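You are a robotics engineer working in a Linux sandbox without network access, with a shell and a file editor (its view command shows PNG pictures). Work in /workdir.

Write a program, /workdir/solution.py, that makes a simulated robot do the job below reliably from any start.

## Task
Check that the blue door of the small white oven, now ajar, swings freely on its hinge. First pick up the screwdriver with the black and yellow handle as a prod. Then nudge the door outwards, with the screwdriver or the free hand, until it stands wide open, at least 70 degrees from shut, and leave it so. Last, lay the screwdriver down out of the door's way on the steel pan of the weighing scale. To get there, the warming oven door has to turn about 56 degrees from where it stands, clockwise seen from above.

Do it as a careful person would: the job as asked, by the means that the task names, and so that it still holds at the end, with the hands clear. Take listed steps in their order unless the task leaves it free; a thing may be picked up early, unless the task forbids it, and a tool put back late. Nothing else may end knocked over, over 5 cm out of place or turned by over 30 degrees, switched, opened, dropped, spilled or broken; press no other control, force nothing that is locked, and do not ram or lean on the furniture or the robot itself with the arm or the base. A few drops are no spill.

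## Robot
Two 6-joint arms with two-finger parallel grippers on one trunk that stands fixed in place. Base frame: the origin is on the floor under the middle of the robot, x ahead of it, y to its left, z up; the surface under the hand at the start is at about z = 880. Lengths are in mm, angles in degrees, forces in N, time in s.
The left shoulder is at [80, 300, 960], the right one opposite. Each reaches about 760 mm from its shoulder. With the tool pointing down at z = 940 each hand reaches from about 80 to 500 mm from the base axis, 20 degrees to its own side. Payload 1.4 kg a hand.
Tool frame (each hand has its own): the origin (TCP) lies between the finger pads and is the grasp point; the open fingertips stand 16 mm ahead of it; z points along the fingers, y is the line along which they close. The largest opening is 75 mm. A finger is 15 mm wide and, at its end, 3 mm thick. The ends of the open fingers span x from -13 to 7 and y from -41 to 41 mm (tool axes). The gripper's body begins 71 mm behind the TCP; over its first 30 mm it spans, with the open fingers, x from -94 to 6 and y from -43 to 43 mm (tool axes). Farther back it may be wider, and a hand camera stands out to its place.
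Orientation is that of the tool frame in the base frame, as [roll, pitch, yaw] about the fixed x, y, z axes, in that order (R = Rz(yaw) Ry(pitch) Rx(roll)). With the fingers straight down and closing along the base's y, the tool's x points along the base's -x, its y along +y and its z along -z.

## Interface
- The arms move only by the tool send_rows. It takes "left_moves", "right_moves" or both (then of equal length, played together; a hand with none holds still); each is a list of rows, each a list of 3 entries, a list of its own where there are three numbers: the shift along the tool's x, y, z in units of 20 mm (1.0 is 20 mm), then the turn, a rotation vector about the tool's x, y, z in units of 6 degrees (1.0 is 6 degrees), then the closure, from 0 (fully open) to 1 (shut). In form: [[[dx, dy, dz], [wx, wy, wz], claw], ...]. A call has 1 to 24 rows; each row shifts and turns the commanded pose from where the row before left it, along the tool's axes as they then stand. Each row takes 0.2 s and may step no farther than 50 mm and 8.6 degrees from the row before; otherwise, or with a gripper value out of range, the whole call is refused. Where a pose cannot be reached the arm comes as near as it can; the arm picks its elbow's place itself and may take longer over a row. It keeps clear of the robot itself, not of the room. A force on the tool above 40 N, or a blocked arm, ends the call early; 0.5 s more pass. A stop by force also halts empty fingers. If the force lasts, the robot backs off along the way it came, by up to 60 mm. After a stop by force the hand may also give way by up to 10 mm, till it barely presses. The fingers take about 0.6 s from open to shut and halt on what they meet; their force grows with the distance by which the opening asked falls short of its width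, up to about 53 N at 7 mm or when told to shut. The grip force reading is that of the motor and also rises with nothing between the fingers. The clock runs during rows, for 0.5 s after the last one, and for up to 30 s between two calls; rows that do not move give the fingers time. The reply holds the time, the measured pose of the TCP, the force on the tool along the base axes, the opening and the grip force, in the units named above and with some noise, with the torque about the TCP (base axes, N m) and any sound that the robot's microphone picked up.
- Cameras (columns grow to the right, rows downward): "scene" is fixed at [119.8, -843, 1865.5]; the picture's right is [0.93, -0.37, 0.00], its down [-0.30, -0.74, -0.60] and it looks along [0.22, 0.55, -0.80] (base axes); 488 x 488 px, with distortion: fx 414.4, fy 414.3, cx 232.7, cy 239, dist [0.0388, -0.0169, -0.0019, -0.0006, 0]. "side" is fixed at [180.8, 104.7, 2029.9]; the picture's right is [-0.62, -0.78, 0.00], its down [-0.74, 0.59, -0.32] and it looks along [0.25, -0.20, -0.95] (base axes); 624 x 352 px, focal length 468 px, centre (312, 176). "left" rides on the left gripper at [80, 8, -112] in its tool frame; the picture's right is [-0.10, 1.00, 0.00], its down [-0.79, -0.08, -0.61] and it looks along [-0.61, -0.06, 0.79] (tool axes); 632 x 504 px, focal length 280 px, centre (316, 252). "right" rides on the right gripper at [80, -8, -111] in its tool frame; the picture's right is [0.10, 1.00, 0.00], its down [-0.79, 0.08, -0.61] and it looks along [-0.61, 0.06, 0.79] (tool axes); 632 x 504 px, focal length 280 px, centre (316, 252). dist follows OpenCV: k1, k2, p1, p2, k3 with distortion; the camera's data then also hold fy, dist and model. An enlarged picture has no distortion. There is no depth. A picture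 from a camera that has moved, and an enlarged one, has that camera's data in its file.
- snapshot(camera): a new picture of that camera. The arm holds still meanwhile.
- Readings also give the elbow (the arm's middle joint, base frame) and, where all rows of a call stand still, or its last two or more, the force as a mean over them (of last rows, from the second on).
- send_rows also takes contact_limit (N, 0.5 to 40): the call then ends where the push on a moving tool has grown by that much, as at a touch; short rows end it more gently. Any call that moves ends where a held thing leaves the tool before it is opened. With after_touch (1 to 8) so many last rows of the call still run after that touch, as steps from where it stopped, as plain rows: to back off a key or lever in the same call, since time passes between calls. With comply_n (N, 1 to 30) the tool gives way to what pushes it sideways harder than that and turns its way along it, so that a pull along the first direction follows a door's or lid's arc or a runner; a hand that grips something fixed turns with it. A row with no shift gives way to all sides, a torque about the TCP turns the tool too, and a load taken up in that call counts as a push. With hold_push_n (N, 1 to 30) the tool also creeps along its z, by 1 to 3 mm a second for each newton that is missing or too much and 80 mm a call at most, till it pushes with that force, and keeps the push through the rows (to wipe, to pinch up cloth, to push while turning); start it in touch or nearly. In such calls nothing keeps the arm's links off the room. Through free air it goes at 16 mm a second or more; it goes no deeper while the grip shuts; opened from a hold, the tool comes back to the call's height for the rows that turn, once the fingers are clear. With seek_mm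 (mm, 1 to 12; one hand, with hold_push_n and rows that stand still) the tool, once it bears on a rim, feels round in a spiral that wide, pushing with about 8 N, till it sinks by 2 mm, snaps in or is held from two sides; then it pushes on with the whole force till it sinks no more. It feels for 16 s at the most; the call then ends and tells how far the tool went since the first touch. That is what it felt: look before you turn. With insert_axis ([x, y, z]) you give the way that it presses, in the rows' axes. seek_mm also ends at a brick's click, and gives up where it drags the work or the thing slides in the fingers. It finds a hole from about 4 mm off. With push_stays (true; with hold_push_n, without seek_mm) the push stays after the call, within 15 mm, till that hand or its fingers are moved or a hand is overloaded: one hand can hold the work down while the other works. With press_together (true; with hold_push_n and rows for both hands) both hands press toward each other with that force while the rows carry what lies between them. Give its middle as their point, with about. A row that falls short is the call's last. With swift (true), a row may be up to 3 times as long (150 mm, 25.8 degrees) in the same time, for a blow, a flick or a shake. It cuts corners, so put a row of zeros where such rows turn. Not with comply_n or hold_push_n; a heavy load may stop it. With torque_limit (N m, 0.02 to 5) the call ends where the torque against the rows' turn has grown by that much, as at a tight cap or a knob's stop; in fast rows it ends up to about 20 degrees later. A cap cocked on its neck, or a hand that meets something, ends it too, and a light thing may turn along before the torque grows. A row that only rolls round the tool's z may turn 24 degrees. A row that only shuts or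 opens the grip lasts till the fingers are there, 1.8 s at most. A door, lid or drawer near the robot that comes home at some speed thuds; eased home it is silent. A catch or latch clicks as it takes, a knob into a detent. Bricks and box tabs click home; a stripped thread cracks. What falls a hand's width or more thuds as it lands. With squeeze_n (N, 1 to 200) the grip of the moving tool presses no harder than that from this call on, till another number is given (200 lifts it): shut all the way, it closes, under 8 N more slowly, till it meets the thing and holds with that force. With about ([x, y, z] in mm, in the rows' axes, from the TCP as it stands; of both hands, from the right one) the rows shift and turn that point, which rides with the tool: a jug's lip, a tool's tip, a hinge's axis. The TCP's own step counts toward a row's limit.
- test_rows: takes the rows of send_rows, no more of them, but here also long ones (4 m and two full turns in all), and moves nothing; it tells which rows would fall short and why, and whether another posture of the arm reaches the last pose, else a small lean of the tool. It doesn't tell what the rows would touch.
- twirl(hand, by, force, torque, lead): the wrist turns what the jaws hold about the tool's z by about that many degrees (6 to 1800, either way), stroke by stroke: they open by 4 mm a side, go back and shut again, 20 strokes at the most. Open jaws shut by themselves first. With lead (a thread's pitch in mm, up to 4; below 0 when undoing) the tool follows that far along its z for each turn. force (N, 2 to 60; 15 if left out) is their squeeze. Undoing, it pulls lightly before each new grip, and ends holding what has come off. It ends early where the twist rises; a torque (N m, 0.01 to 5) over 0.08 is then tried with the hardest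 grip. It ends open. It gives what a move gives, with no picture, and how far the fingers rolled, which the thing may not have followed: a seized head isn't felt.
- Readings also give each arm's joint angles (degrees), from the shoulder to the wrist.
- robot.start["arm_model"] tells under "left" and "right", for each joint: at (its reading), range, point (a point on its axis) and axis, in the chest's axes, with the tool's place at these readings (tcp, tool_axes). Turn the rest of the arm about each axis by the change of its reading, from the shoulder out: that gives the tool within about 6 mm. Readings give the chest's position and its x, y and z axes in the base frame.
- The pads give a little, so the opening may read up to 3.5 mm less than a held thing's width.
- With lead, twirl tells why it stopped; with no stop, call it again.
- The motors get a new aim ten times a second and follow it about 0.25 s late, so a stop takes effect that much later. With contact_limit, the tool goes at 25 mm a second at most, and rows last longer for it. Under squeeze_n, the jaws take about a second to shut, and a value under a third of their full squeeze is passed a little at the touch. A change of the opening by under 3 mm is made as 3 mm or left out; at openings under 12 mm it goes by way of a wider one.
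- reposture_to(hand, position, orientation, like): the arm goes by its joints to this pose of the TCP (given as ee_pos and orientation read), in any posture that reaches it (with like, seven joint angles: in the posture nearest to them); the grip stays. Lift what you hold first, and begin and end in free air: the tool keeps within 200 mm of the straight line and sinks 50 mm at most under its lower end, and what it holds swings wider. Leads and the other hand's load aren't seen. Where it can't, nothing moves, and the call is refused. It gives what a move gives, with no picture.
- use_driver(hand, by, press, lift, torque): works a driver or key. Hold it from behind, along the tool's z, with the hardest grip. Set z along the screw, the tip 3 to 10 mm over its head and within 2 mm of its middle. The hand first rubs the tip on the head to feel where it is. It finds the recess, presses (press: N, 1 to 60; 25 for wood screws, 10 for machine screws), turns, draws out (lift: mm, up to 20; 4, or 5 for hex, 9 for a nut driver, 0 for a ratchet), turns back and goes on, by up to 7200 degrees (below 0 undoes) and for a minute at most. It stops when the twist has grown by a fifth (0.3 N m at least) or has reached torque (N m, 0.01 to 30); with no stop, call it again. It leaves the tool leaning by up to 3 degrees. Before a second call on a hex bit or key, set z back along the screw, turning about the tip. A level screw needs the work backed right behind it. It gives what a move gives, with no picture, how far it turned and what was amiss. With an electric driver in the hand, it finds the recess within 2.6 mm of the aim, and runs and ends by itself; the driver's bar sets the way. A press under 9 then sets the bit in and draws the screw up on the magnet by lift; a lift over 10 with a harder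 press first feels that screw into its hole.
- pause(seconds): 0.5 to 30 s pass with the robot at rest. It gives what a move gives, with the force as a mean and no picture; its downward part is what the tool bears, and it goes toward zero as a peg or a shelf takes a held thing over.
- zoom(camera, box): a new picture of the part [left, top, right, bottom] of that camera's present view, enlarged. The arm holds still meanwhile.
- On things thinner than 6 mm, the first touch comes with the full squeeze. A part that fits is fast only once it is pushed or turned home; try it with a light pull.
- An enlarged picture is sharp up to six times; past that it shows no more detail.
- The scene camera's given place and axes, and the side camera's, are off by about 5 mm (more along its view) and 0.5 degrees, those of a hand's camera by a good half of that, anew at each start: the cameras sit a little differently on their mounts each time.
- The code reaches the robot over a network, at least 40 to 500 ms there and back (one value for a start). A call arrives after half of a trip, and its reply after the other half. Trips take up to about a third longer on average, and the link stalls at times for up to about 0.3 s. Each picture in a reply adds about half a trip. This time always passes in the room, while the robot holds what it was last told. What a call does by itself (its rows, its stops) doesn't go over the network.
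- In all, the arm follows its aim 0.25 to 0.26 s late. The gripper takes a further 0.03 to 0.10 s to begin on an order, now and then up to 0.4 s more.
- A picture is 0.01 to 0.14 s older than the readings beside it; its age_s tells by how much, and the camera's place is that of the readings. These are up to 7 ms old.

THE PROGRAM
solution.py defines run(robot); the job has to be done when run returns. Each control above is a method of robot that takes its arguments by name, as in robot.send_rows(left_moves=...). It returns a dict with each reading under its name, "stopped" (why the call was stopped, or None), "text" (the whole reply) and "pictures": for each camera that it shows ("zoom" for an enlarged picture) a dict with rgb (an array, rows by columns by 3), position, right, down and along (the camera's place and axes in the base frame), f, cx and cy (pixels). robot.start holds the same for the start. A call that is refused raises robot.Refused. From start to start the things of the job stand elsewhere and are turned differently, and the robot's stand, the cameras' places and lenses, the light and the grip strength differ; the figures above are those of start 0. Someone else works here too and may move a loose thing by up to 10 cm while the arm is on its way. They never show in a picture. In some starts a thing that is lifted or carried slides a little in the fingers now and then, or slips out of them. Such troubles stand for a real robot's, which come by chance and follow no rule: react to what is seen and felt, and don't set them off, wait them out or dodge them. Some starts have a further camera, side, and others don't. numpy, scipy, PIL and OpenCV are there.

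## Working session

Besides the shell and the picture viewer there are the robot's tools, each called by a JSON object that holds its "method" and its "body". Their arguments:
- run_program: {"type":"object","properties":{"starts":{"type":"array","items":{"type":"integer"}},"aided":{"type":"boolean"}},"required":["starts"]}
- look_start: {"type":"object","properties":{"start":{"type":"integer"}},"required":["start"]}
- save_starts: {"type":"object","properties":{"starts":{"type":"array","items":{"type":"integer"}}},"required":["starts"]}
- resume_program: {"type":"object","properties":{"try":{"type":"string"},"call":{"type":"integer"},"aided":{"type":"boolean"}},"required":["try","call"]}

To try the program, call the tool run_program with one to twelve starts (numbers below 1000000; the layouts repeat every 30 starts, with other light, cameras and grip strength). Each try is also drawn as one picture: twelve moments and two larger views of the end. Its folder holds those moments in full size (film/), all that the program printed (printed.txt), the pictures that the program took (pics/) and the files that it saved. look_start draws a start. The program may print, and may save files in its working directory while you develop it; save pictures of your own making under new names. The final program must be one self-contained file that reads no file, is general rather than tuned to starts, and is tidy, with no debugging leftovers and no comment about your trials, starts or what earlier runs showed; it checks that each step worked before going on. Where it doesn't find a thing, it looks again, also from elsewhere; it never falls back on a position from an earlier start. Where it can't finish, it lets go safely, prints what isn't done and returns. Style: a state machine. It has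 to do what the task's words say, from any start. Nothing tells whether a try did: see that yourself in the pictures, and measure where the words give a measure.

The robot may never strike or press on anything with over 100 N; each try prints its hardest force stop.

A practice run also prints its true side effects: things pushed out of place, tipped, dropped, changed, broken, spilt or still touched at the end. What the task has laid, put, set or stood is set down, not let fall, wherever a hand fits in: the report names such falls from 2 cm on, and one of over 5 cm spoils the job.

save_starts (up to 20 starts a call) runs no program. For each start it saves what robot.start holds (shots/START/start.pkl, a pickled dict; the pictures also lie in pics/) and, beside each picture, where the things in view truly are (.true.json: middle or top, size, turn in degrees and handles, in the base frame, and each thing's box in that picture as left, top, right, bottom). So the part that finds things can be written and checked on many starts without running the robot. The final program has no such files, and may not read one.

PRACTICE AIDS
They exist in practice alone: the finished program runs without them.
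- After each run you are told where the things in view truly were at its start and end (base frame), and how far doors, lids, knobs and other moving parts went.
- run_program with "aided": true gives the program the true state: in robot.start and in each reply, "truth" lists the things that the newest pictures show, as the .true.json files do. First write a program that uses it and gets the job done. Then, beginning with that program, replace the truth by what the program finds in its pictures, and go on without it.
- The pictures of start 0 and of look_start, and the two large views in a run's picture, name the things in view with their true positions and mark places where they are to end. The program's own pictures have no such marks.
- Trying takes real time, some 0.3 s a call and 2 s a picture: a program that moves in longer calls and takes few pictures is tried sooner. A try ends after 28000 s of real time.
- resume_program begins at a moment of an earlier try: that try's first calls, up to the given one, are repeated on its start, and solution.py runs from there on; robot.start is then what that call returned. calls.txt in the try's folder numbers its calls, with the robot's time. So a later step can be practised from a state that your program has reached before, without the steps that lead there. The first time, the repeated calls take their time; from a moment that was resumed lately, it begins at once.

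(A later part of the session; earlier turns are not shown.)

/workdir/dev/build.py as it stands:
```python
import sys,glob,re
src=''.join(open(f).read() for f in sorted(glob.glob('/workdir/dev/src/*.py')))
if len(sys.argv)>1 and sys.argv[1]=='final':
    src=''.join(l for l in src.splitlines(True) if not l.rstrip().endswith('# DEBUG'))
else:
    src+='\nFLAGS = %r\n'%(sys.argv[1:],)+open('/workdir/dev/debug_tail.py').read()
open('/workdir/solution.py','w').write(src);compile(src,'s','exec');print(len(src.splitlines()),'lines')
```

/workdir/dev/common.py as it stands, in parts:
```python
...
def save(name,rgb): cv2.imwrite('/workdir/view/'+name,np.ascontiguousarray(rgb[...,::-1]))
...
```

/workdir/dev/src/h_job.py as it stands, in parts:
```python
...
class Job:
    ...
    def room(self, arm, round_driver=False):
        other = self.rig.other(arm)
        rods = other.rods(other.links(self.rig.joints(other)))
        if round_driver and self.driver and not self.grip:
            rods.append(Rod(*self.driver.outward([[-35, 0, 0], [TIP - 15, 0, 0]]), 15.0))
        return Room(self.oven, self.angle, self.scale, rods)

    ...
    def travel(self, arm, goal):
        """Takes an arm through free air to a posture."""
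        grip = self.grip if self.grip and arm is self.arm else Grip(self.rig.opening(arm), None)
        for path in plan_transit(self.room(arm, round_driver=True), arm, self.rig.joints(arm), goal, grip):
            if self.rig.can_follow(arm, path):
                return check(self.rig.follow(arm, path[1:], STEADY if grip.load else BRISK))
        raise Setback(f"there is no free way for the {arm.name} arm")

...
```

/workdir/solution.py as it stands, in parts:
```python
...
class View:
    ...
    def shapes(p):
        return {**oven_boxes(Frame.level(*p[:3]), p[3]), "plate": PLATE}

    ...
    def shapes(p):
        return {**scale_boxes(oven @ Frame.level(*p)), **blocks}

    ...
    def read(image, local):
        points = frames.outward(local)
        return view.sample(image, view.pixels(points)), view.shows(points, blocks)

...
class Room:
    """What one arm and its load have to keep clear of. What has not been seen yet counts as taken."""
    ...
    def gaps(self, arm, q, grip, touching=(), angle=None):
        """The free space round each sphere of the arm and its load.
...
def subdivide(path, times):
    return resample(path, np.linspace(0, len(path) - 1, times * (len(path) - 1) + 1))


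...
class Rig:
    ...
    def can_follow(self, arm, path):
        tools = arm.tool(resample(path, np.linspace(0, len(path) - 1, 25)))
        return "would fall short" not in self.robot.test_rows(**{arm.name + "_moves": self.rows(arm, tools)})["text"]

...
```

{"method": "run_program", "body": {"starts": [1030,1031,1032,1033,1034,1035,1036,1037,1038,1039]}}

```text
start 1030: the program ran to its end; ended at 74 s after 39 calls; force stops 0; side effects: none; picture: runs/032_start1030/film.png
truly, at the start (base frame, mm): flat screwdriver middle [446.0, -385.0, 895.0], turned 109.0 degrees; warming oven door middle [718.0, -176.0, 1037.0], turned to 30.0 degrees (shut 0.0, open 100.0); parts scale pan top [304.0, -658.0, 930.0], turned 135.0 degrees; scale power key middle [134.0, -573.0, 914.0], slid to -0.0 (shut 0.0, open 2.0); scale tare key middle [99.0, -608.0, 914.0], slid to -0.0 (shut 0.0, open 2.0); parts scale middle [279.0, -633.0, 905.0], turned 135.0 degrees; skirted relay middle [35.0, -714.0, 903.0], turned 135.0 degrees; skirted relay middle [-14.0, -764.0, 903.0], turned 135.0 degrees; relay tester middle [95.0, -873.0, 911.0], turned 135.0 degrees; skirted relay middle [-64.0, -813.0, 903.0], turned 135.0 degrees; warming oven dial middle [587.0, -396.0, 985.0], turned to 0.0 degrees (shut 0.0, open 135.0)
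truly, at the end (base frame, mm): flat screwdriver middle [322.0, -625.0, 945.0], turned 15.0 degrees; warming oven door middle [756.0, -18.0, 1037.0], turned to 87.1 degrees (shut 0.0, open 100.0); parts scale pan top [304.0, -658.0, 930.0], turned 135.0 degrees
truly, parts that move: warming oven door turns from 0 (shut) to 100 (open) degrees: 30 at the start, 30 to 87.1 on the way, 87.1 at the end; scale power key slides from 0 (shut) to 2 (open) mm: -0 at the start, -0 to -0 on the way, -0 at the end; scale tare key slides from 0 (shut) to 2 (open) mm: -0 at the start, -0 to -0 on the way, -0 at the end; warming oven dial turns from 0 (shut) to 135 (open) degrees: 0 at the start, 0 to 0 on the way, 0 at the end; left checking bench drawer slides from 0 (shut) to 465 (open) mm: 0 at the start, 0 to 0 on the way, 0 at the end
State: survey
State: assess
State: choose
State: reach
State: aim
State: grasp
State: check_grip
State: line_up
State: push
State: check_door
State: check_grip
State: lay
State: withdraw
State: survey
State: assess
State: report
Done: the door stands 87 degrees from shut
Done: the screwdriver lies on the pan

start 1031: the program ran to its end; ended at 167 s after 81 calls; force stops 1, the hardest at 40 N; side effects: none; picture: runs/032_start1031/film.png
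truly, at the start (base frame, mm): flat screwdriver middle [513.0, -324.0, 895.0], turned -111.0 degrees; warming oven door middle [753.0, -141.0, 1037.0], turned to 30.0 degrees (shut 0.0, open 100.0); parts scale pan top [360.0, -643.0, 930.0], turned 135.0 degrees; scale power key middle [190.0, -558.0, 914.0], slid to -0.0 (shut 0.0, open 2.0); scale tare key middle [155.0, -593.0, 914.0], slid to -0.0 (shut 0.0, open 2.0); parts scale middle [335.0, -618.0, 905.0], turned 135.0 degrees; skirted relay middle [71.0, -679.0, 903.0], turned 135.0 degrees; skirted relay middle [21.0, -728.0, 903.0], turned 135.0 degrees; relay tester middle [131.0, -838.0, 911.0], turned 135.0 degrees; skirted relay middle [-28.0, -778.0, 903.0], turned 135.0 degrees; middle checking bench drawer middle [119.0, -826.0, 757.0], slid to 0.0 (shut 0.0, open 465.0); warming oven dial middle [622.0, -361.0, 985.0], turned to 0.0 degrees (shut 0.0, open 135.0)
truly, at the end (base frame, mm): flat screwdriver middle [362.0, -589.0, 945.0], turned 77.0 degrees; warming oven door middle [798.0, 23.0, 1037.0], turned to 90.0 degrees (shut 0.0, open 100.0); parts scale pan top [360.0, -643.0, 930.0], turned 135.0 degrees
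truly, parts that move: warming oven door turns from 0 (shut) to 100 (open) degrees: 30 at the start, 30 to 90 on the way, 90 at the end; scale power key slides from 0 (shut) to 2 (open) mm: -0 at the start, -0 to -0 on the way, -0 at the end; scale tare key slides from 0 (shut) to 2 (open) mm: -0 at the start, -0 to -0 on the way, -0 at the end; middle checking bench drawer slides from 0 (shut) to 465 (open) mm: 0 at the start, 0 to 0 on the way, 0 at the end; warming oven dial turns from 0 (shut) to 135 (open) degrees: 0 at the start, 0 to 0 on the way, 0 at the end; left checking bench drawer slides from 0 (shut) to 465 (open) mm: 0 at the start, 0 to 0 on the way, 0 at the end; relay test key slides from 0 (shut) to 2 (open) mm: -0 at the start, -0 to -0 on the way, -0 at the end
State: survey
State: assess
State: choose
State: reach
State: aim
State: choose
State: reach
State: aim
Setback: stopped in row 10 (right hand): the force on the tool passed its limit at 40 N (the readings are from after the stop); the commanded pose is now the measured one
State: recover
State: withdraw
State: survey
State: assess
State: choose
State: reach
State: aim
State: grasp
State: check_grip
State: relay
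State: withdraw
State: survey
State: assess
State: choose
State: reach
State: aim
State: grasp
State: check_grip
State: line_up
State: push
State: check_door
State: check_grip
State: lay
State: withdraw
State: survey
State: assess
State: report
Done: the door stands 90 degrees from shut
Done: the screwdriver lies on the pan

start 1032: the program ran to its end; ended at 86 s after 45 calls; force stops 0; side effects: none; picture: runs/032_start1032/film.png
truly, at the start (base frame, mm): flat screwdriver middle [450.0, -306.0, 895.0], turned -114.0 degrees; warming oven door middle [753.0, -141.0, 1037.0], turned to 30.0 degrees (shut 0.0, open 100.0); parts scale pan top [307.0, -596.0, 930.0], turned 134.0 degrees; scale power key middle [139.0, -507.0, 914.0], slid to -0.0 (shut 0.0, open 2.0); scale tare key middle [103.0, -542.0, 914.0], slid to -0.0 (shut 0.0, open 2.0); parts scale middle [283.0, -570.0, 905.0], turned 134.0 degrees; left checking bench drawer middle [594.0, -351.0, 757.0], slid to 0.0 (shut 0.0, open 465.0); warming oven dial middle [623.0, -361.0, 985.0], turned to 0.0 degrees (shut 0.0, open 135.0); skirted relay middle [71.0, -679.0, 903.0], turned 135.0 degrees
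truly, at the end (base frame, mm): flat screwdriver middle [293.0, -613.0, 945.0], turned 88.0 degrees; warming oven door middle [802.0, 27.0, 1037.0], turned to 92.0 degrees (shut 0.0, open 100.0); parts scale pan top [284.0, -622.0, 930.0], turned 137.0 degrees
truly, parts that move: warming oven door turns from 0 (shut) to 100 (open) degrees: 30 at the start, 29.8 to 92 on the way, 92 at the end; scale power key slides from 0 (shut) to 2 (open) mm: -0 at the start, -0 to -0 on the way, -0 at the end; scale tare key slides from 0 (shut) to 2 (open) mm: -0 at the start, -0 to -0 on the way, -0 at the end; left checking bench drawer slides from 0 (shut) to 465 (open) mm: 0 at the start, 0 to 0 on the way, 0 at the end; warming oven dial turns from 0 (shut) to 135 (open) degrees: 0 at the start, 0 to 0 on the way, 0 at the end; relay test key slides from 0 (shut) to 2 (open) mm: -0 at the start, -0 to -0 on the way, -0 at the end
State: survey
State: assess
State: choose
State: reach
State: aim
State: grasp
State: check_grip
State: line_up
State: push
State: check_door
State: check_grip
State: lay
State: lay
State: withdraw
State: survey
State: assess
State: report
Done: the door stands 92 degrees from shut
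Done: the screwdriver lies on the pan

start 1033: the program ran to its end; ended at 158 s after 75 calls; force stops 0; side effects: none; picture: runs/032_start1033/film.png
truly, at the start (base frame, mm): flat screwdriver middle [520.0, -420.0, 895.0], turned -139.0 degrees; warming oven door middle [789.0, -176.0, 1037.0], turned to 30.0 degrees (shut 0.0, open 100.0); parts scale pan top [328.0, -611.0, 930.0], turned 135.0 degrees; scale power key middle [158.0, -526.0, 914.0], slid to -0.0 (shut 0.0, open 2.0); scale tare key middle [123.0, -561.0, 914.0], slid to -0.0 (shut 0.0, open 2.0); parts scale middle [303.0, -586.0, 905.0], turned 135.0 degrees; skirted relay middle [106.0, -714.0, 903.0], turned 135.0 degrees; skirted relay middle [57.0, -764.0, 903.0], turned 135.0 degrees; relay tester middle [166.0, -873.0, 911.0], turned 135.0 degrees; middle checking bench drawer middle [154.0, -861.0, 757.0], slid to 0.0 (shut 0.0, open 465.0); red reject bin middle [508.0, -820.0, 942.0], turned 135.0 degrees
truly, at the end (base frame, mm): flat screwdriver middle [333.0, -579.0, 945.0], turned 106.0 degrees; warming oven door middle [825.0, -20.0, 1037.0], turned to 86.2 degrees (shut 0.0, open 100.0); parts scale pan top [328.0, -611.0, 930.0], turned 135.0 degrees
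truly, parts that move: warming oven door turns from 0 (shut) to 100 (open) degrees: 30 at the start, 30 to 86.2 on the way, 86.2 at the end; scale power key slides from 0 (shut) to 2 (open) mm: -0 at the start, -0 to -0 on the way, -0 at the end; scale tare key slides from 0 (shut) to 2 (open) mm: -0 at the start, -0 to -0 on the way, -0 at the end; middle checking bench drawer slides from 0 (shut) to 465 (open) mm: 0 at the start, 0 to 0 on the way, 0 at the end; warming oven dial turns from 0 (shut) to 135 (open) degrees: 0 at the start, 0 to 0 on the way, 0 at the end; left checking bench drawer slides from 0 (shut) to 465 (open) mm: 0 at the start, 0 to 0 on the way, 0 at the end; relay test key slides from 0 (shut) to 2 (open) mm: -0 at the start, -0 to -0 on the way, -0 at the end
State: survey
State: assess
State: choose
State: reach
State: aim
State: choose
State: reach
State: aim
State: grasp
State: check_grip
State: relay
State: withdraw
State: survey
State: assess
State: choose
State: reach
State: aim
State: grasp
State: check_grip
State: line_up
State: push
State: check_door
State: check_grip
State: lay
State: withdraw
State: survey
State: assess
State: report
Done: the door stands 86 degrees from shut
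Done: the screwdriver lies on the pan

start 1034: the program ran to its end; ended at 103 s after 53 calls; force stops 0; side effects: none; picture: runs/032_start1034/film.png
truly, at the start (base frame, mm): flat screwdriver middle [517.0, -234.0, 895.0], turned -37.0 degrees; warming oven door middle [789.0, -106.0, 1037.0], turned to 30.0 degrees (shut 0.0, open 100.0); parts scale pan top [385.0, -598.0, 930.0], turned 135.0 degrees; scale power key middle [216.0, -513.0, 914.0], slid to -0.0 (shut 0.0, open 2.0); scale tare key middle [180.0, -548.0, 914.0], slid to -0.0 (shut 0.0, open 2.0); parts scale middle [361.0, -573.0, 905.0], turned 135.0 degrees; left checking bench drawer middle [629.0, -315.0, 757.0], slid to 0.0 (shut 0.0, open 465.0); warming oven dial middle [658.0, -326.0, 985.0], turned to 0.0 degrees (shut 0.0, open 135.0); skirted relay middle [106.0, -643.0, 903.0], turned 135.0 degrees
truly, at the end (base frame, mm): flat screwdriver middle [422.0, -593.0, 945.0], turned -13.0 degrees; warming oven door middle [824.0, 49.0, 1037.0], turned to 85.4 degrees (shut 0.0, open 100.0); parts scale pan top [385.0, -598.0, 930.0], turned 135.0 degrees
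truly, parts that move: warming oven door turns from 0 (shut) to 100 (open) degrees: 30 at the start, 30 to 85.4 on the way, 85.4 at the end; scale power key slides from 0 (shut) to 2 (open) mm: -0 at the start, -0 to -0 on the way, -0 at the end; scale tare key slides from 0 (shut) to 2 (open) mm: -0 at the start, -0 to -0 on the way, -0 at the end; left checking bench drawer slides from 0 (shut) to 465 (open) mm: 0 at the start, 0 to 0 on the way, 0 at the end; warming oven dial turns from 0 (shut) to 135 (open) degrees: 0 at the start, 0 to 0 on the way, 0 at the end
State: survey
State: assess
State: choose
State: reach
State: aim
State: grasp
Setback: stopped in row 6 (right hand): the held thing left the tool; the commanded pose is now the measured one
State: recover
State: withdraw
State: survey
State: assess
State: choose
State: reach
State: aim
State: grasp
State: check_grip
State: line_up
State: push
State: check_door
State: check_grip
State: lay
State: withdraw
State: survey
State: assess
State: report
Done: the door stands 85 degrees from shut
Done: the screwdriver lies on the pan

start 1035: the program ran to its end; ended at 116 s after 58 calls; force stops 0; side effects: none; picture: runs/032_start1035/film.png
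truly, at the start (base frame, mm): flat screwdriver middle [487.0, -392.0, 895.0], turned -7.0 degrees; warming oven door middle [683.0, -212.0, 1037.0], turned to 30.0 degrees (shut 0.0, open 100.0); parts scale pan top [223.0, -647.0, 930.0], turned 135.0 degrees; parts scale middle [198.0, -622.0, 905.0], turned 135.0 degrees; scale power key middle [53.0, -562.0, 914.0], slid to -0.0 (shut 0.0, open 2.0); scale tare key middle [18.0, -598.0, 914.0], slid to -0.0 (shut 0.0, open 2.0); skirted relay middle [0.0, -750.0, 903.0], turned 135.0 degrees; skirted relay middle [-49.0, -799.0, 903.0], turned 135.0 degrees; warming oven dial middle [552.0, -432.0, 985.0], turned to 0.0 degrees (shut 0.0, open 135.0); relay tester middle [60.0, -909.0, 911.0], turned 135.0 degrees; red reject bin middle [403.0, -856.0, 942.0], turned 135.0 degrees; skirted relay middle [-99.0, -849.0, 903.0], turned 135.0 degrees; left checking bench drawer middle [523.0, -421.0, 757.0], slid to 0.0 (shut 0.0, open 465.0)
truly, at the end (base frame, mm): flat screwdriver middle [228.0, -654.0, 943.0], turned -87.0 degrees; warming oven door middle [718.0, -57.0, 1037.0], turned to 85.5 degrees (shut 0.0, open 100.0); parts scale pan top [223.0, -647.0, 930.0], turned 135.0 degrees
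truly, parts that move: warming oven door turns from 0 (shut) to 100 (open) degrees: 30 at the start, 30 to 85.5 on the way, 85.5 at the end; scale power key slides from 0 (shut) to 2 (open) mm: -0 at the start, -0 to -0 on the way, -0 at the end; scale tare key slides from 0 (shut) to 2 (open) mm: -0 at the start, -0 to -0 on the way, -0 at the end; warming oven dial turns from 0 (shut) to 135 (open) degrees: 0 at the start, 0 to 0 on the way, 0 at the end; left checking bench drawer slides from 0 (shut) to 465 (open) mm: 0 at the start, 0 to 0 on the way, 0 at the end; relay test key slides from 0 (shut) to 2 (open) mm: -0 at the start, -0 to -0 on the way, -0 at the end
State: survey
State: assess
State: choose
State: reach
State: aim
State: grasp
State: check_grip
State: line_up
Setback: stopped in row 5 (right hand): the held thing left the tool; the commanded pose is now the measured one
State: recover
State: withdraw
State: survey
State: assess
State: choose
State: reach
State: aim
State: grasp
State: check_grip
State: line_up
State: push
State: check_door
State: check_grip
State: lay
State: withdraw
State: survey
State: assess
State: report
Done: the door stands 85 degrees from shut
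Done: the screwdriver lies on the pan

start 1036: the program ran to its end; ended at 111 s after 46 calls; force stops 0; side effects: none; picture: runs/032_start1036/film.png
truly, at the start (base frame, mm): flat screwdriver middle [541.0, -426.0, 895.0], turned -131.0 degrees; warming oven door middle [753.0, -141.0, 1037.0], turned to 30.0 degrees (shut 0.0, open 100.0); parts scale pan top [406.0, -689.0, 930.0], turned 135.0 degrees; scale power key middle [236.0, -604.0, 914.0], slid to -0.0 (shut 0.0, open 2.0); scale tare key middle [201.0, -639.0, 914.0], slid to -0.0 (shut 0.0, open 2.0); skirted relay middle [71.0, -679.0, 903.0], turned 135.0 degrees; parts scale middle [381.0, -664.0, 905.0], turned 135.0 degrees; skirted relay middle [21.0, -728.0, 903.0], turned 135.0 degrees; relay tester middle [131.0, -838.0, 911.0], turned 135.0 degrees
truly, at the end (base frame, mm): flat screwdriver middle [391.0, -681.0, 946.0], turned 29.0 degrees; warming oven door middle [794.0, 19.0, 1037.0], turned to 88.0 degrees (shut 0.0, open 100.0); parts scale pan top [406.0, -689.0, 930.0], turned 135.0 degrees
truly, parts that move: warming oven door turns from 0 (shut) to 100 (open) degrees: 30 at the start, 30 to 88 on the way, 88 at the end; scale power key slides from 0 (shut) to 2 (open) mm: -0 at the start, -0 to -0 on the way, -0 at the end; scale tare key slides from 0 (shut) to 2 (open) mm: -0 at the start, -0 to -0 on the way, -0 at the end; warming oven dial turns from 0 (shut) to 135 (open) degrees: 0 at the start, 0 to 0 on the way, 0 at the end; left checking bench drawer slides from 0 (shut) to 465 (open) mm: 0 at the start, 0 to 0 on the way, 0 at the end
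State: survey
State: assess
State: choose
State: reach
State: aim
State: choose
State: reach
State: aim
State: grasp
State: check_grip
State: line_up
State: push
State: check_door
State: check_grip
State: lay
State: withdraw
State: survey
State: assess
State: report
Done: the door stands 88 degrees from shut
Done: the screwdriver lies on the pan

start 1037: the program ran to its end; ended at 194 s after 110 calls; force stops 0; side effects: none; picture: runs/032_start1037/film.png
truly, at the start (base frame, mm): flat screwdriver middle [467.0, -326.0, 895.0], turned 117.0 degrees; warming oven door middle [718.0, -176.0, 1037.0], turned to 30.0 degrees (shut 0.0, open 100.0); parts scale pan top [367.0, -672.0, 930.0], turned 135.0 degrees; scale power key middle [197.0, -588.0, 914.0], slid to -0.0 (shut 0.0, open 2.0); scale tare key middle [162.0, -623.0, 914.0], slid to -0.0 (shut 0.0, open 2.0); parts scale middle [342.0, -648.0, 905.0], turned 135.0 degrees; skirted relay middle [35.0, -714.0, 903.0], turned 135.0 degrees; skirted relay middle [-14.0, -764.0, 903.0], turned 135.0 degrees; relay test key middle [53.0, -831.0, 930.0], slid to -0.0 (shut 0.0, open 2.0); relay tester middle [95.0, -873.0, 911.0], turned 135.0 degrees; warming oven dial middle [587.0, -396.0, 985.0], turned to 0.0 degrees (shut 0.0, open 135.0); middle checking bench drawer middle [83.0, -861.0, 757.0], slid to 0.0 (shut 0.0, open 465.0); left checking bench drawer middle [558.0, -386.0, 757.0], slid to 0.0 (shut 0.0, open 465.0)
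truly, at the end (base frame, mm): flat screwdriver middle [384.0, -648.0, 937.0], turned 14.0 degrees; warming oven door middle [761.0, -14.0, 1037.0], turned to 89.2 degrees (shut 0.0, open 100.0); parts scale pan top [367.0, -672.0, 930.0], turned 135.0 degrees
truly, parts that move: warming oven door turns from 0 (shut) to 100 (open) degrees: 30 at the start, 30 to 89.2 on the way, 89.2 at the end; scale power key slides from 0 (shut) to 2 (open) mm: -0 at the start, -0 to -0 on the way, -0 at the end; scale tare key slides from 0 (shut) to 2 (open) mm: -0 at the start, -0 to -0 on the way, -0 at the end; relay test key slides from 0 (shut) to 2 (open) mm: -0 at the start, -0 to -0 on the way, -0 at the end; warming oven dial turns from 0 (shut) to 135 (open) degrees: 0 at the start, 0 to 0 on the way, 0 at the end; middle checking bench drawer slides from 0 (shut) to 465 (open) mm: 0 at the start, 0 to 0 on the way, 0 at the end; left checking bench drawer slides from 0 (shut) to 465 (open) mm: 0 at the start, 0 to 0 on the way, 0 at the end
State: survey
State: assess
State: choose
State: reach
State: aim
State: grasp
Setback: stopped in row 6 (right hand): the held thing left the tool; the commanded pose is now the measured one
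State: recover
State: withdraw
State: survey
State: assess
State: choose
State: reach
State: aim
State: grasp
State: check_grip
State: line_up
Setback: stopped in row 15 (right hand): the held thing left the tool; the commanded pose is now the measured one
State: recover
State: withdraw
State: survey
State: assess
State: choose
State: reach
State: aim
State: grasp
State: check_grip
State: relay
Setback: stopped in row 8 (right hand): the held thing left the tool; the commanded pose is now the measured one
State: recover
State: withdraw
State: survey
State: assess
State: choose
State: reach
State: aim
State: grasp
Setback: stopped in row 6 (right hand): the held thing left the tool; the commanded pose is now the measured one
State: recover
State: withdraw
State: survey
State: assess
State: choose
State: reach
State: aim
State: grasp
State: check_grip
State: line_up
State: push
State: check_door
State: check_grip
State: lay
State: withdraw
State: survey
State: assess
State: report
Done: the door stands 89 degrees from shut
Done: the screwdriver lies on the pan

start 1038: the program ran to its end; ended at 178 s after 97 calls; force stops 0; side effects: none; picture: runs/032_start1038/film.png
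truly, at the start (base frame, mm): flat screwdriver middle [486.0, -378.0, 895.0], turned 60.0 degrees; warming oven door middle [789.0, -176.0, 1037.0], turned to 30.0 degrees (shut 0.0, open 100.0); parts scale pan top [328.0, -611.0, 930.0], turned 135.0 degrees; scale power key middle [158.0, -526.0, 914.0], slid to -0.0 (shut 0.0, open 2.0); scale tare key middle [123.0, -561.0, 914.0], slid to -0.0 (shut 0.0, open 2.0); parts scale middle [303.0, -586.0, 905.0], turned 135.0 degrees; skirted relay middle [106.0, -714.0, 903.0], turned 135.0 degrees; skirted relay middle [57.0, -764.0, 903.0], turned 135.0 degrees; relay test key middle [124.0, -831.0, 930.0], slid to -0.0 (shut 0.0, open 2.0); skirted relay middle [7.0, -813.0, 903.0], turned 135.0 degrees; relay tester middle [166.0, -873.0, 911.0], turned 135.0 degrees; red reject bin middle [508.0, -820.0, 942.0], turned 135.0 degrees
truly, at the end (base frame, mm): flat screwdriver middle [352.0, -612.0, 942.0], turned -17.0 degrees; warming oven door middle [821.0, -25.0, 1037.0], turned to 84.0 degrees (shut 0.0, open 100.0); parts scale pan top [328.0, -611.0, 930.0], turned 135.0 degrees
truly, parts that move: warming oven door turns from 0 (shut) to 100 (open) degrees: 30 at the start, 30 to 84 on the way, 84 at the end; scale power key slides from 0 (shut) to 2 (open) mm: -0 at the start, -0 to -0 on the way, -0 at the end; scale tare key slides from 0 (shut) to 2 (open) mm: -0 at the start, -0 to -0 on the way, -0 at the end; relay test key slides from 0 (shut) to 2 (open) mm: -0 at the start, -0 to -0 on the way, -0 at the end; warming oven dial turns from 0 (shut) to 135 (open) degrees: 0 at the start, 0 to 0 on the way, 0 at the end; left checking bench drawer slides from 0 (shut) to 465 (open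) mm: 0 at the start, 0 to 0 on the way, 0 at the end; middle checking bench drawer slides from 0 (shut) to 465 (open) mm: 0 at the start, 0 to 0 on the way, 0 at the end
State: survey
State: assess
State: choose
State: reach
State: aim
State: choose
State: reach
State: aim
State: grasp
State: check_grip
State: line_up
State: push
State: check_door
State: check_grip
Setback: the screwdriver has left the hand
State: recover
State: withdraw
State: survey
State: assess
State: choose
State: reach
State: aim
State: grasp
State: check_grip
State: relay
State: withdraw
State: survey
State: assess
State: choose
State: reach
State: aim
State: grasp
State: check_grip
State: line_up
State: push
State: check_door
State: check_grip
State: lay
State: withdraw
State: survey
State: assess
State: report
Done: the door stands 83 degrees from shut
Done: the screwdriver lies on the pan

start 1039: the program ran to its end; ended at 76 s after 39 calls; force stops 0; side effects: none; picture: runs/032_start1039/film.png
truly, at the start (base frame, mm): flat screwdriver middle [408.0, -438.0, 895.0], turned -154.0 degrees; warming oven door middle [683.0, -212.0, 1037.0], turned to 30.0 degrees (shut 0.0, open 100.0); parts scale pan top [226.0, -651.0, 930.0], turned 135.0 degrees; scale power key middle [57.0, -566.0, 914.0], slid to -0.0 (shut 0.0, open 2.0); parts scale middle [202.0, -626.0, 905.0], turned 135.0 degrees; scale tare key middle [21.0, -601.0, 914.0], slid to -0.0 (shut 0.0, open 2.0); skirted relay middle [0.0, -750.0, 903.0], turned 135.0 degrees; skirted relay middle [-49.0, -799.0, 903.0], turned 135.0 degrees; warming oven dial middle [552.0, -432.0, 985.0], turned to 0.0 degrees (shut 0.0, open 135.0); relay tester middle [60.0, -909.0, 911.0], turned 135.0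 degrees; red reject bin middle [407.0, -859.0, 942.0], turned 135.0 degrees; left checking bench drawer middle [523.0, -421.0, 757.0], slid to 0.0 (shut 0.0, open 465.0); skirted relay middle [-99.0, -849.0, 903.0], turned 135.0 degrees
truly, at the end (base frame, mm): flat screwdriver middle [240.0, -595.0, 945.0], turned 76.0 degrees; warming oven door middle [721.0, -54.0, 1037.0], turned to 86.9 degrees (shut 0.0, open 100.0); parts scale pan top [226.0, -651.0, 930.0], turned 135.0 degrees
truly, parts that move: warming oven door turns from 0 (shut) to 100 (open) degrees: 30 at the start, 30 to 86.9 on the way, 86.9 at the end; scale power key slides from 0 (shut) to 2 (open) mm: -0 at the start, -0 to -0 on the way, -0 at the end; scale tare key slides from 0 (shut) to 2 (open) mm: -0 at the start, -0 to -0 on the way, -0 at the end; warming oven dial turns from 0 (shut) to 135 (open) degrees: 0 at the start, 0 to 0 on the way, 0 at the end; left checking bench drawer slides from 0 (shut) to 465 (open) mm: 0 at the start, 0 to 0 on the way, 0 at the end
State: survey
State: assess
State: choose
State: reach
State: aim
State: grasp
State: check_grip
State: line_up
State: push
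State: check_door
State: check_grip
State: lay
State: withdraw
State: survey
State: assess
State: report
Done: the door stands 87 degrees from shut
Done: the screwdriver lies on the pan
```

View /workdir/runs/032_start1031/film.png

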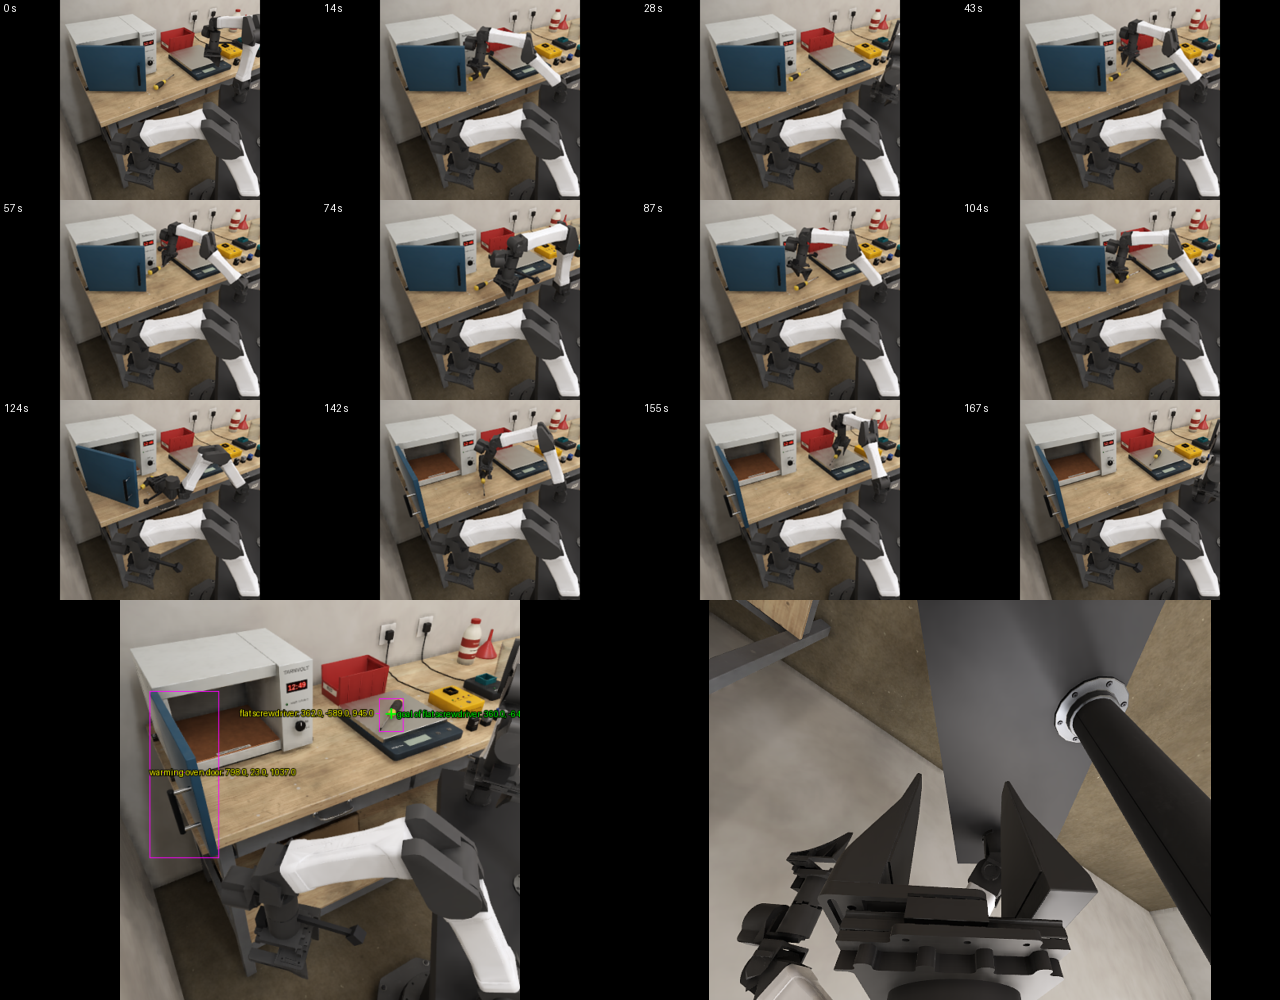

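View /workdir/runs/032_start1032/film.png

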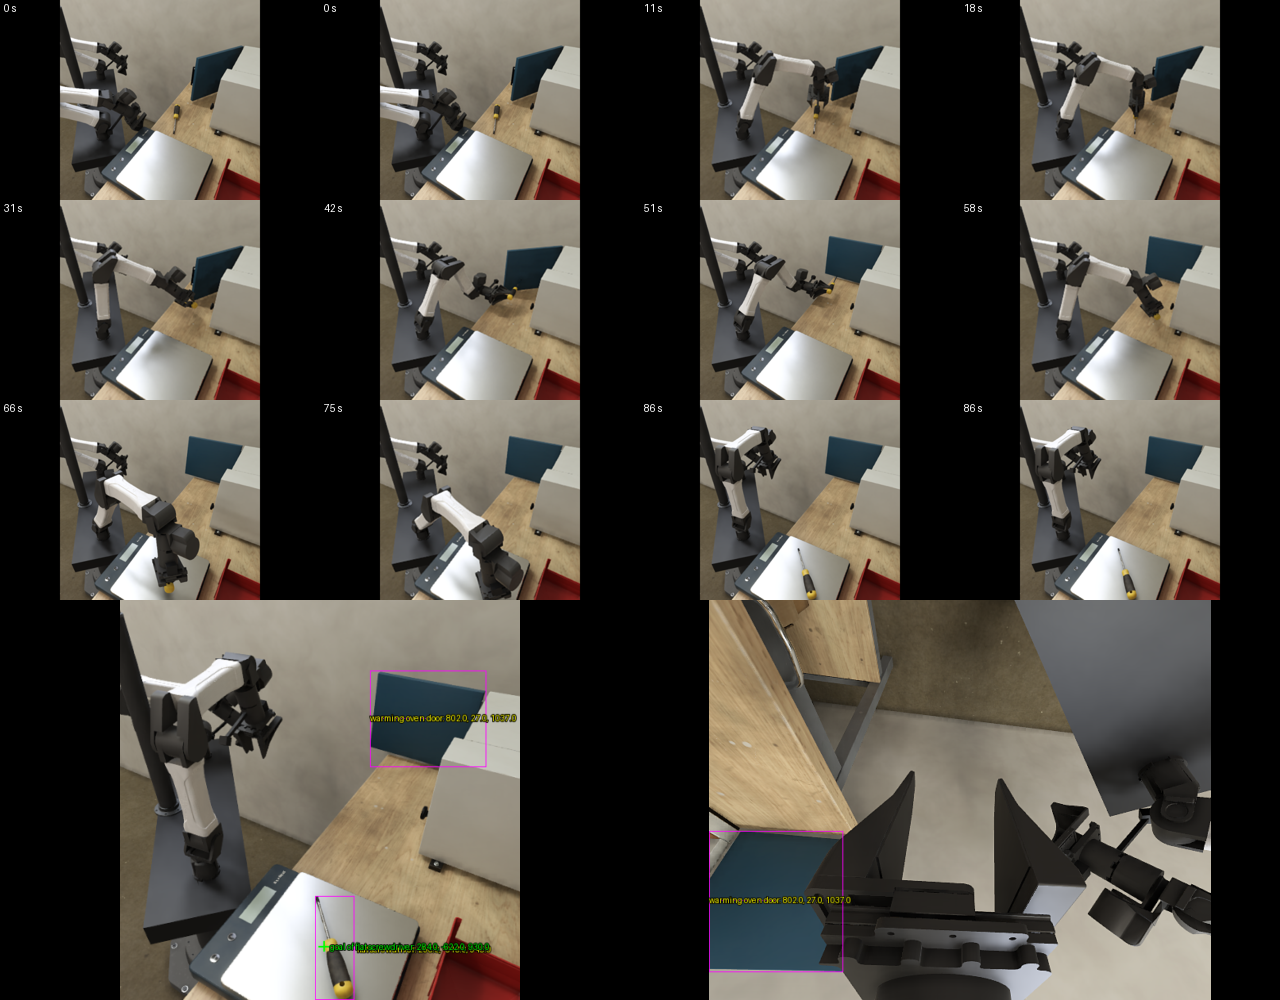

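```bash
cd /workdir/runs; head -30 032_start1031/calls.txt; ls 032_start1031/pics | grep png | tr '\n' ' '; echo; ls 032_start1032/pics | grep png| tr '\n' ' '; cat 032_start1032/calls.txt | tr '\n' ';'; cat ../dev/debug_tail.py; cat ../dev/show.py
```

```text
1 0.2 s snapshot
2 0.5 s snapshot
3 5.2 s send_rows
4 5.9 s test_rows
5 9.8 s send_rows
6 10.1 s snapshot
7 13.8 s send_rows
8 14.3 s test_rows
9 16.0 s send_rows
10 16.2 s snapshot
11 19.3 s send_rows
12 20.4 s test_rows
13 24.0 s send_rows
14 27.5 s send_rows
15 27.7 s snapshot
16 28.1 s snapshot
17 34.4 s send_rows
18 35.3 s test_rows
19 39.3 s send_rows
20 43.2 s send_rows
21 43.4 s snapshot
22 45.3 s send_rows
23 45.6 s snapshot
24 50.3 s send_rows
25 51.6 s send_rows
26 53.5 s send_rows
27 53.8 s snapshot
28 56.7 s test_rows
29 60.2 s send_rows
30 60.5 s snapshot
000_left.png 000_right.png 000_scene.png 000_side.png 001_scene.png 002_side.png 007_right.png 012_right.png 019_scene.png 020_side.png 027_right.png 029_right.png 034_right.png 038_right.png 050_scene.png 051_side.png 056_right.png 058_right.png 061_right.png 068_right.png 075_right.png 081_scene.png 082_side.png 083_right.png 088_scene.png 089_side.png 090_right.png 101_scene.png 102_side.png 
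000_left.png 000_right.png 000_scene.png 000_side.png 001_scene.png 002_side.png 007_right.png 010_right.png 016_right.png 023_right.png 029_scene.png 030_side.png 031_right.png 036_scene.png 037_side.png 040_scene.png 041_side.png 042_right.png 054_scene.png 055_side.png 1 0.1 s snapshot;2 0.3 s snapshot;3 4.7 s send_rows;4 5.3 s test_rows;5 9.1 s send_rows;6 9.2 s snapshot;7 11.3 s send_rows;8 11.4 s snapshot;9 16.1 s send_rows;10 17.5 s send_rows;11 19.4 s send_rows;12 20.6 s send_rows;13 20.7 s snapshot;14 22.9 s test_rows;15 26.9 s send_rows;16 30.9 s send_rows;17 35.0 s send_rows;18 35.1 s snapshot;19 42.0 s send_rows;20 49.3 s send_rows;21 50.9 s send_rows;22 51.0 s snapshot;23 51.2 s snapshot;24 51.9 s snapshot;25 54.2 s test_rows;26 58.4 s send_rows;27 62.5 s send_rows;28 62.6 s snapshot;29 62.8 s snapshot;30 63.8 s test_rows;31 65.4 s send_rows;32 65.5 s snapshot;33 65.7 s snapshot;34 66.4 s snapshot;35 69.1 s send_rows;36 70.3 s send_rows;37 74.6 s send_rows;38 75.8 s send_rows;39 77.2 s send_rows;40 78.2 s send_rows;41 79.0 s test_rows;42 82.3 s send_rows;43 85.7 s send_rows;44 85.9 s snapshot;45 86.0 s snapshot;

import pickle as _pk
np.set_printoptions(precision=1, suppress=True, linewidth=200)
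class _Proxy:
    def __init__(s, robot, out):
        s._r = robot; s.start = robot.start; s.Refused = robot.Refused; s.log = []; s.last = {k: v for k, v in robot.start.items() if k != 'pictures'}; s.n = 0; s.out = out
        if 'noside' in FLAGS: s.start = {**robot.start, 'pictures': {k: v for k, v in robot.start['pictures'].items() if k != 'side'}}
        s.rng = np.random.default_rng(int(abs(robot.start['pictures']['scene']['position'][0]) * 1000))
        drops = [f[5:] for f in FLAGS if f.startswith('drop:')]
        s.drop = drops[s.rng.integers(len(drops))] if drops else None
    def state(s):
        return [l[7:] for l in s.out.getvalue().splitlines() if l.startswith('State')][-1]
    def dropping(s, kw):
        key = [k for k in kw if k.endswith('_moves')][0]; rows = kw[key]
        name, lo, hi = s.drop.split(':')
        if s.state() != name or len(rows) < 5 or rows[0][2] < 0.99: return None
        j = max(1, int(len(rows) * s.rng.uniform(float(lo), float(hi)))); z = [0., 0., 0.]
        if float(lo) > 2:
            t = s.job.rig.tool(s.job.arm); far = []
            for row in rows:
                t = t @ Frame(np.array(row[0]) * 20, spin(np.array(row[1]) * 6)); far.append(norm((t.origin - s.job.scale.origin)[:2]))
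            if 'far' not in s.__dict__: s.far = s.rng.uniform(float(lo), float(hi))
            if min(far) > s.far: return None
            j = int(np.argmax(np.array(far) < s.far)) + 1
        s.drop = None
        s._r.send_rows(**{key: rows[:j]})
        r = s._r.send_rows(**{key: [[z, z, 0.3]] * 3})
        print('Setback: TEST DROP in', name, j, len(rows), r[key[:-6] + '_ee_pos'])
        s._r.pause(seconds=1.0)
        r = s._r.send_rows(**{key: [[z, z, 1.0]] * 3})
        return {**r, 'stopped': 'test drop'}
    def __getattr__(s, name):
        f = getattr(s._r, name)
        def call(**kw):
            s.n += 1
            r = (name == 'send_rows' and s.drop and s.dropping(kw)) or f(**kw)
            if name in ('snapshot', 'zoom'): s.log.append((s.n, name, kw, s.last, r))
            elif name == 'test_rows':
                if 'fall short' in r['text']: print('  test', r['text'][:300])
            else:
                s.last = r
                if r['stopped'] or 'reach' in r['text'] or 'sound' in r['text'] or 'heard' in r['text']: print('  call', s.n, 'stopped', r['stopped'], '|', [l for l in r['text'].split('\n') if not l.startswith(('left_', 'right_', 'chest', 't:'))])
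            return r
        return call
_LOADS = []; _find_load = find_load
def find_load(view, tool, load):
    r = _find_load(view, tool, load)
    _LOADS.append((len(_P[0].log) - 1, (load.origin, load.axes), r and (r.origin, r.axes)))
    return r
_P = []
def run(robot):
    import contextlib, io
    out = io.StringIO(); p = _Proxy(robot, out); _P[:] = [p]; _LOADS.clear()
    try:
        with contextlib.redirect_stdout(out):
            p.job = Job(p)
            if 'giveup' in FLAGS:
                def push(): p.job.setbacks = 99; raise Setback('TEST give up')
                def relay(): raise Setback('TEST no relay')
                p.job.push = push
                if p.rng.random() < 0.5 or 'norelay' in FLAGS: p.job.relay = relay
            p.job.run()
    finally:
        _pk.dump((robot.start, p.log), open('log.pkl', 'wb'))
        _pk.dump(_LOADS, open('loads.pkl', 'wb'))
        open('debug.txt', 'w').write(out.getvalue())
        L = out.getvalue().splitlines()
        print(' '.join(l[7:] for l in L if l.startswith('State'))[:600])
        print('\n'.join(l[:100] for l in L if l.startswith(('Setback', 'Not done')))[:700])
import sys,re
for n in sys.argv[1:]:
    print('==',n);out=''
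    for l in open(f'/workdir/runs/{n}/debug.txt').read().splitlines():
        l=re.sub(r'array\(|np.float64|\)','',l);l=re.sub(r' +',' ',l).replace('[ ','[').replace(' ,',',').strip()
        if l.startswith(('scale','hand found','door')): continue
        if l.startswith('miss'):
            v=[float(x) for x in re.findall(r'-?\d+\.?\d*',l)[:3]]
            if sum(x*x for x in v)<15**2: continue
        if l.startswith('call'):
            if 'stopped None' in l or 'as much as was asked' in l: continue
            l=l[:90]
        if l.startswith('State'): out+=' >'+l[7:]
        else: out+=('\n' if l.startswith(('pick','Setback')) else ' ; ')+l[:150]
    print(out)
```

```bash
cd /workdir; python3 - <<'EOF'
from PIL import Image
def row(fs,out):
    ims=[Image.open(f).convert('RGB') for f in fs]
    o=Image.new('RGB',(sum(i.width for i in ims),max(i.height for i in ims)));x=0
    for i in ims: o.paste(i,(x,0));x+=i.width
    o.save(out)
row([f'runs/032_start1031/pics/{n}.png' for n in ('007_right','012_right','027_right')],'view/s1031.png')
row([f'runs/032_start1032/pics/{n}.png' for n in ('029_scene','036_scene','037_side')],'view/s1032.png')
EOF
cat runs/032_start1031/pics/012_right.json
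```

```text
{"position": [520.1, -375.7, 1054.8], "right": [-0.9085, 0.347, -0.2331], "down": [0.0894, 0.7061, 0.7024], "along": [0.4084, 0.6172, -0.6725], "f": 279.6, "cx": 316.0, "cy": 252.0, "age_s": 0.044}
```

View /workdir/view/s1031.png

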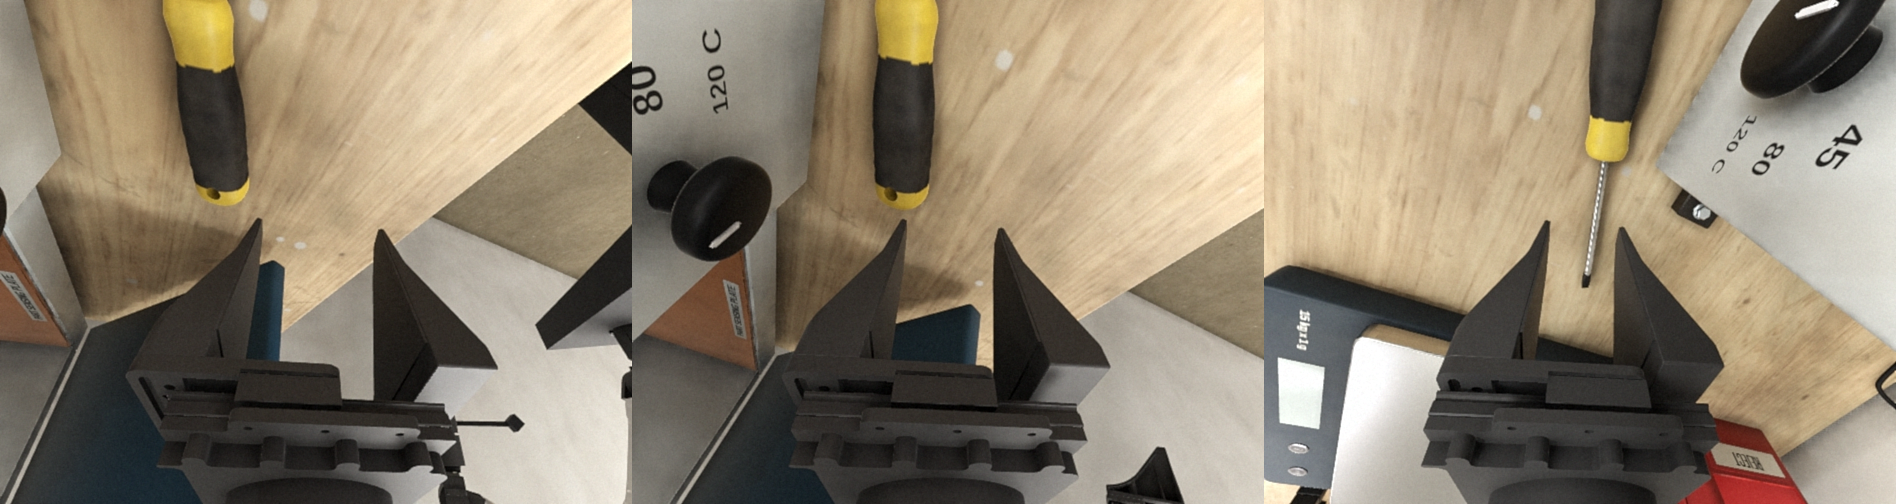

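View /workdir/view/s1032.png

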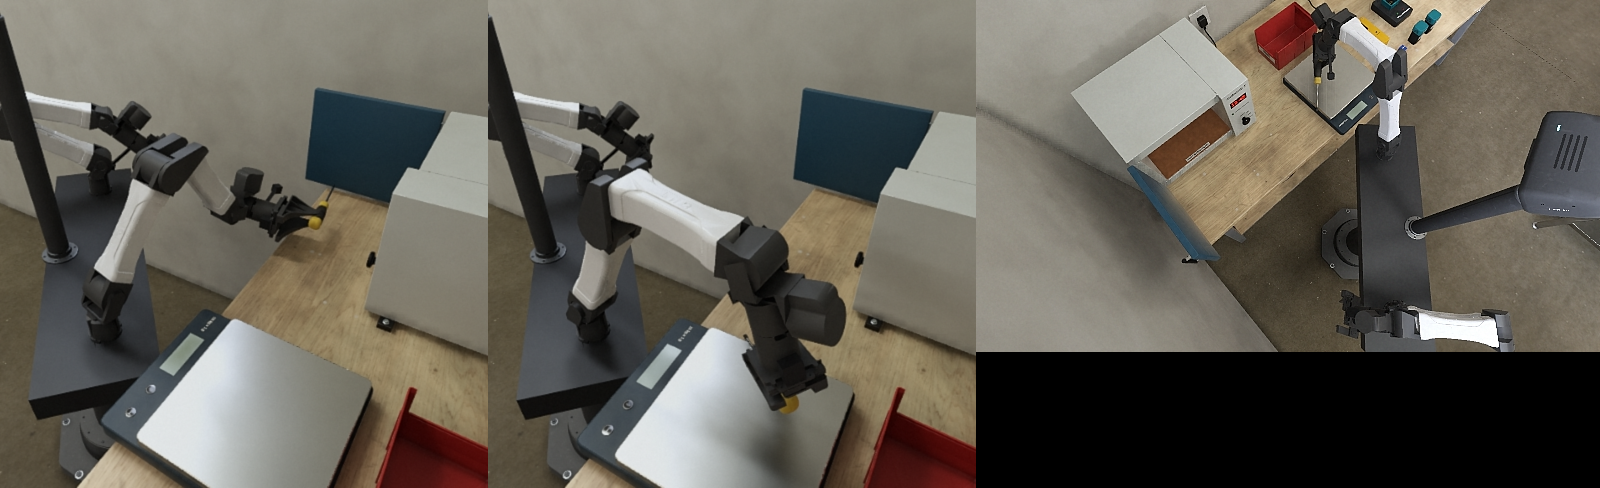

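```bash
cd /workdir/dev; cp ../solution.py solution_final_v2.py; python3 - <<'EOF'
p='src/h_job.py';s=open(p).read()
old='''            if self.rig.can_follow(arm, path):
'''
new=old+'''                print("  path", {n: round(float(Room.gaps(type("R", (Room,), {"__init__": lambda r: setattr(r, "shapes", {n: sh})})(), arm, subdivide(path, 4), grip).min())) for n, sh in self.room(arm).shapes.items() if n in ("scale", "pan", "dial", "panel", "door", "bench")})  # DEBUG
'''
assert old in s
open(p,'w').write(s.replace(old,new))
EOF
python3 build.py
```

```text
1768 lines
```

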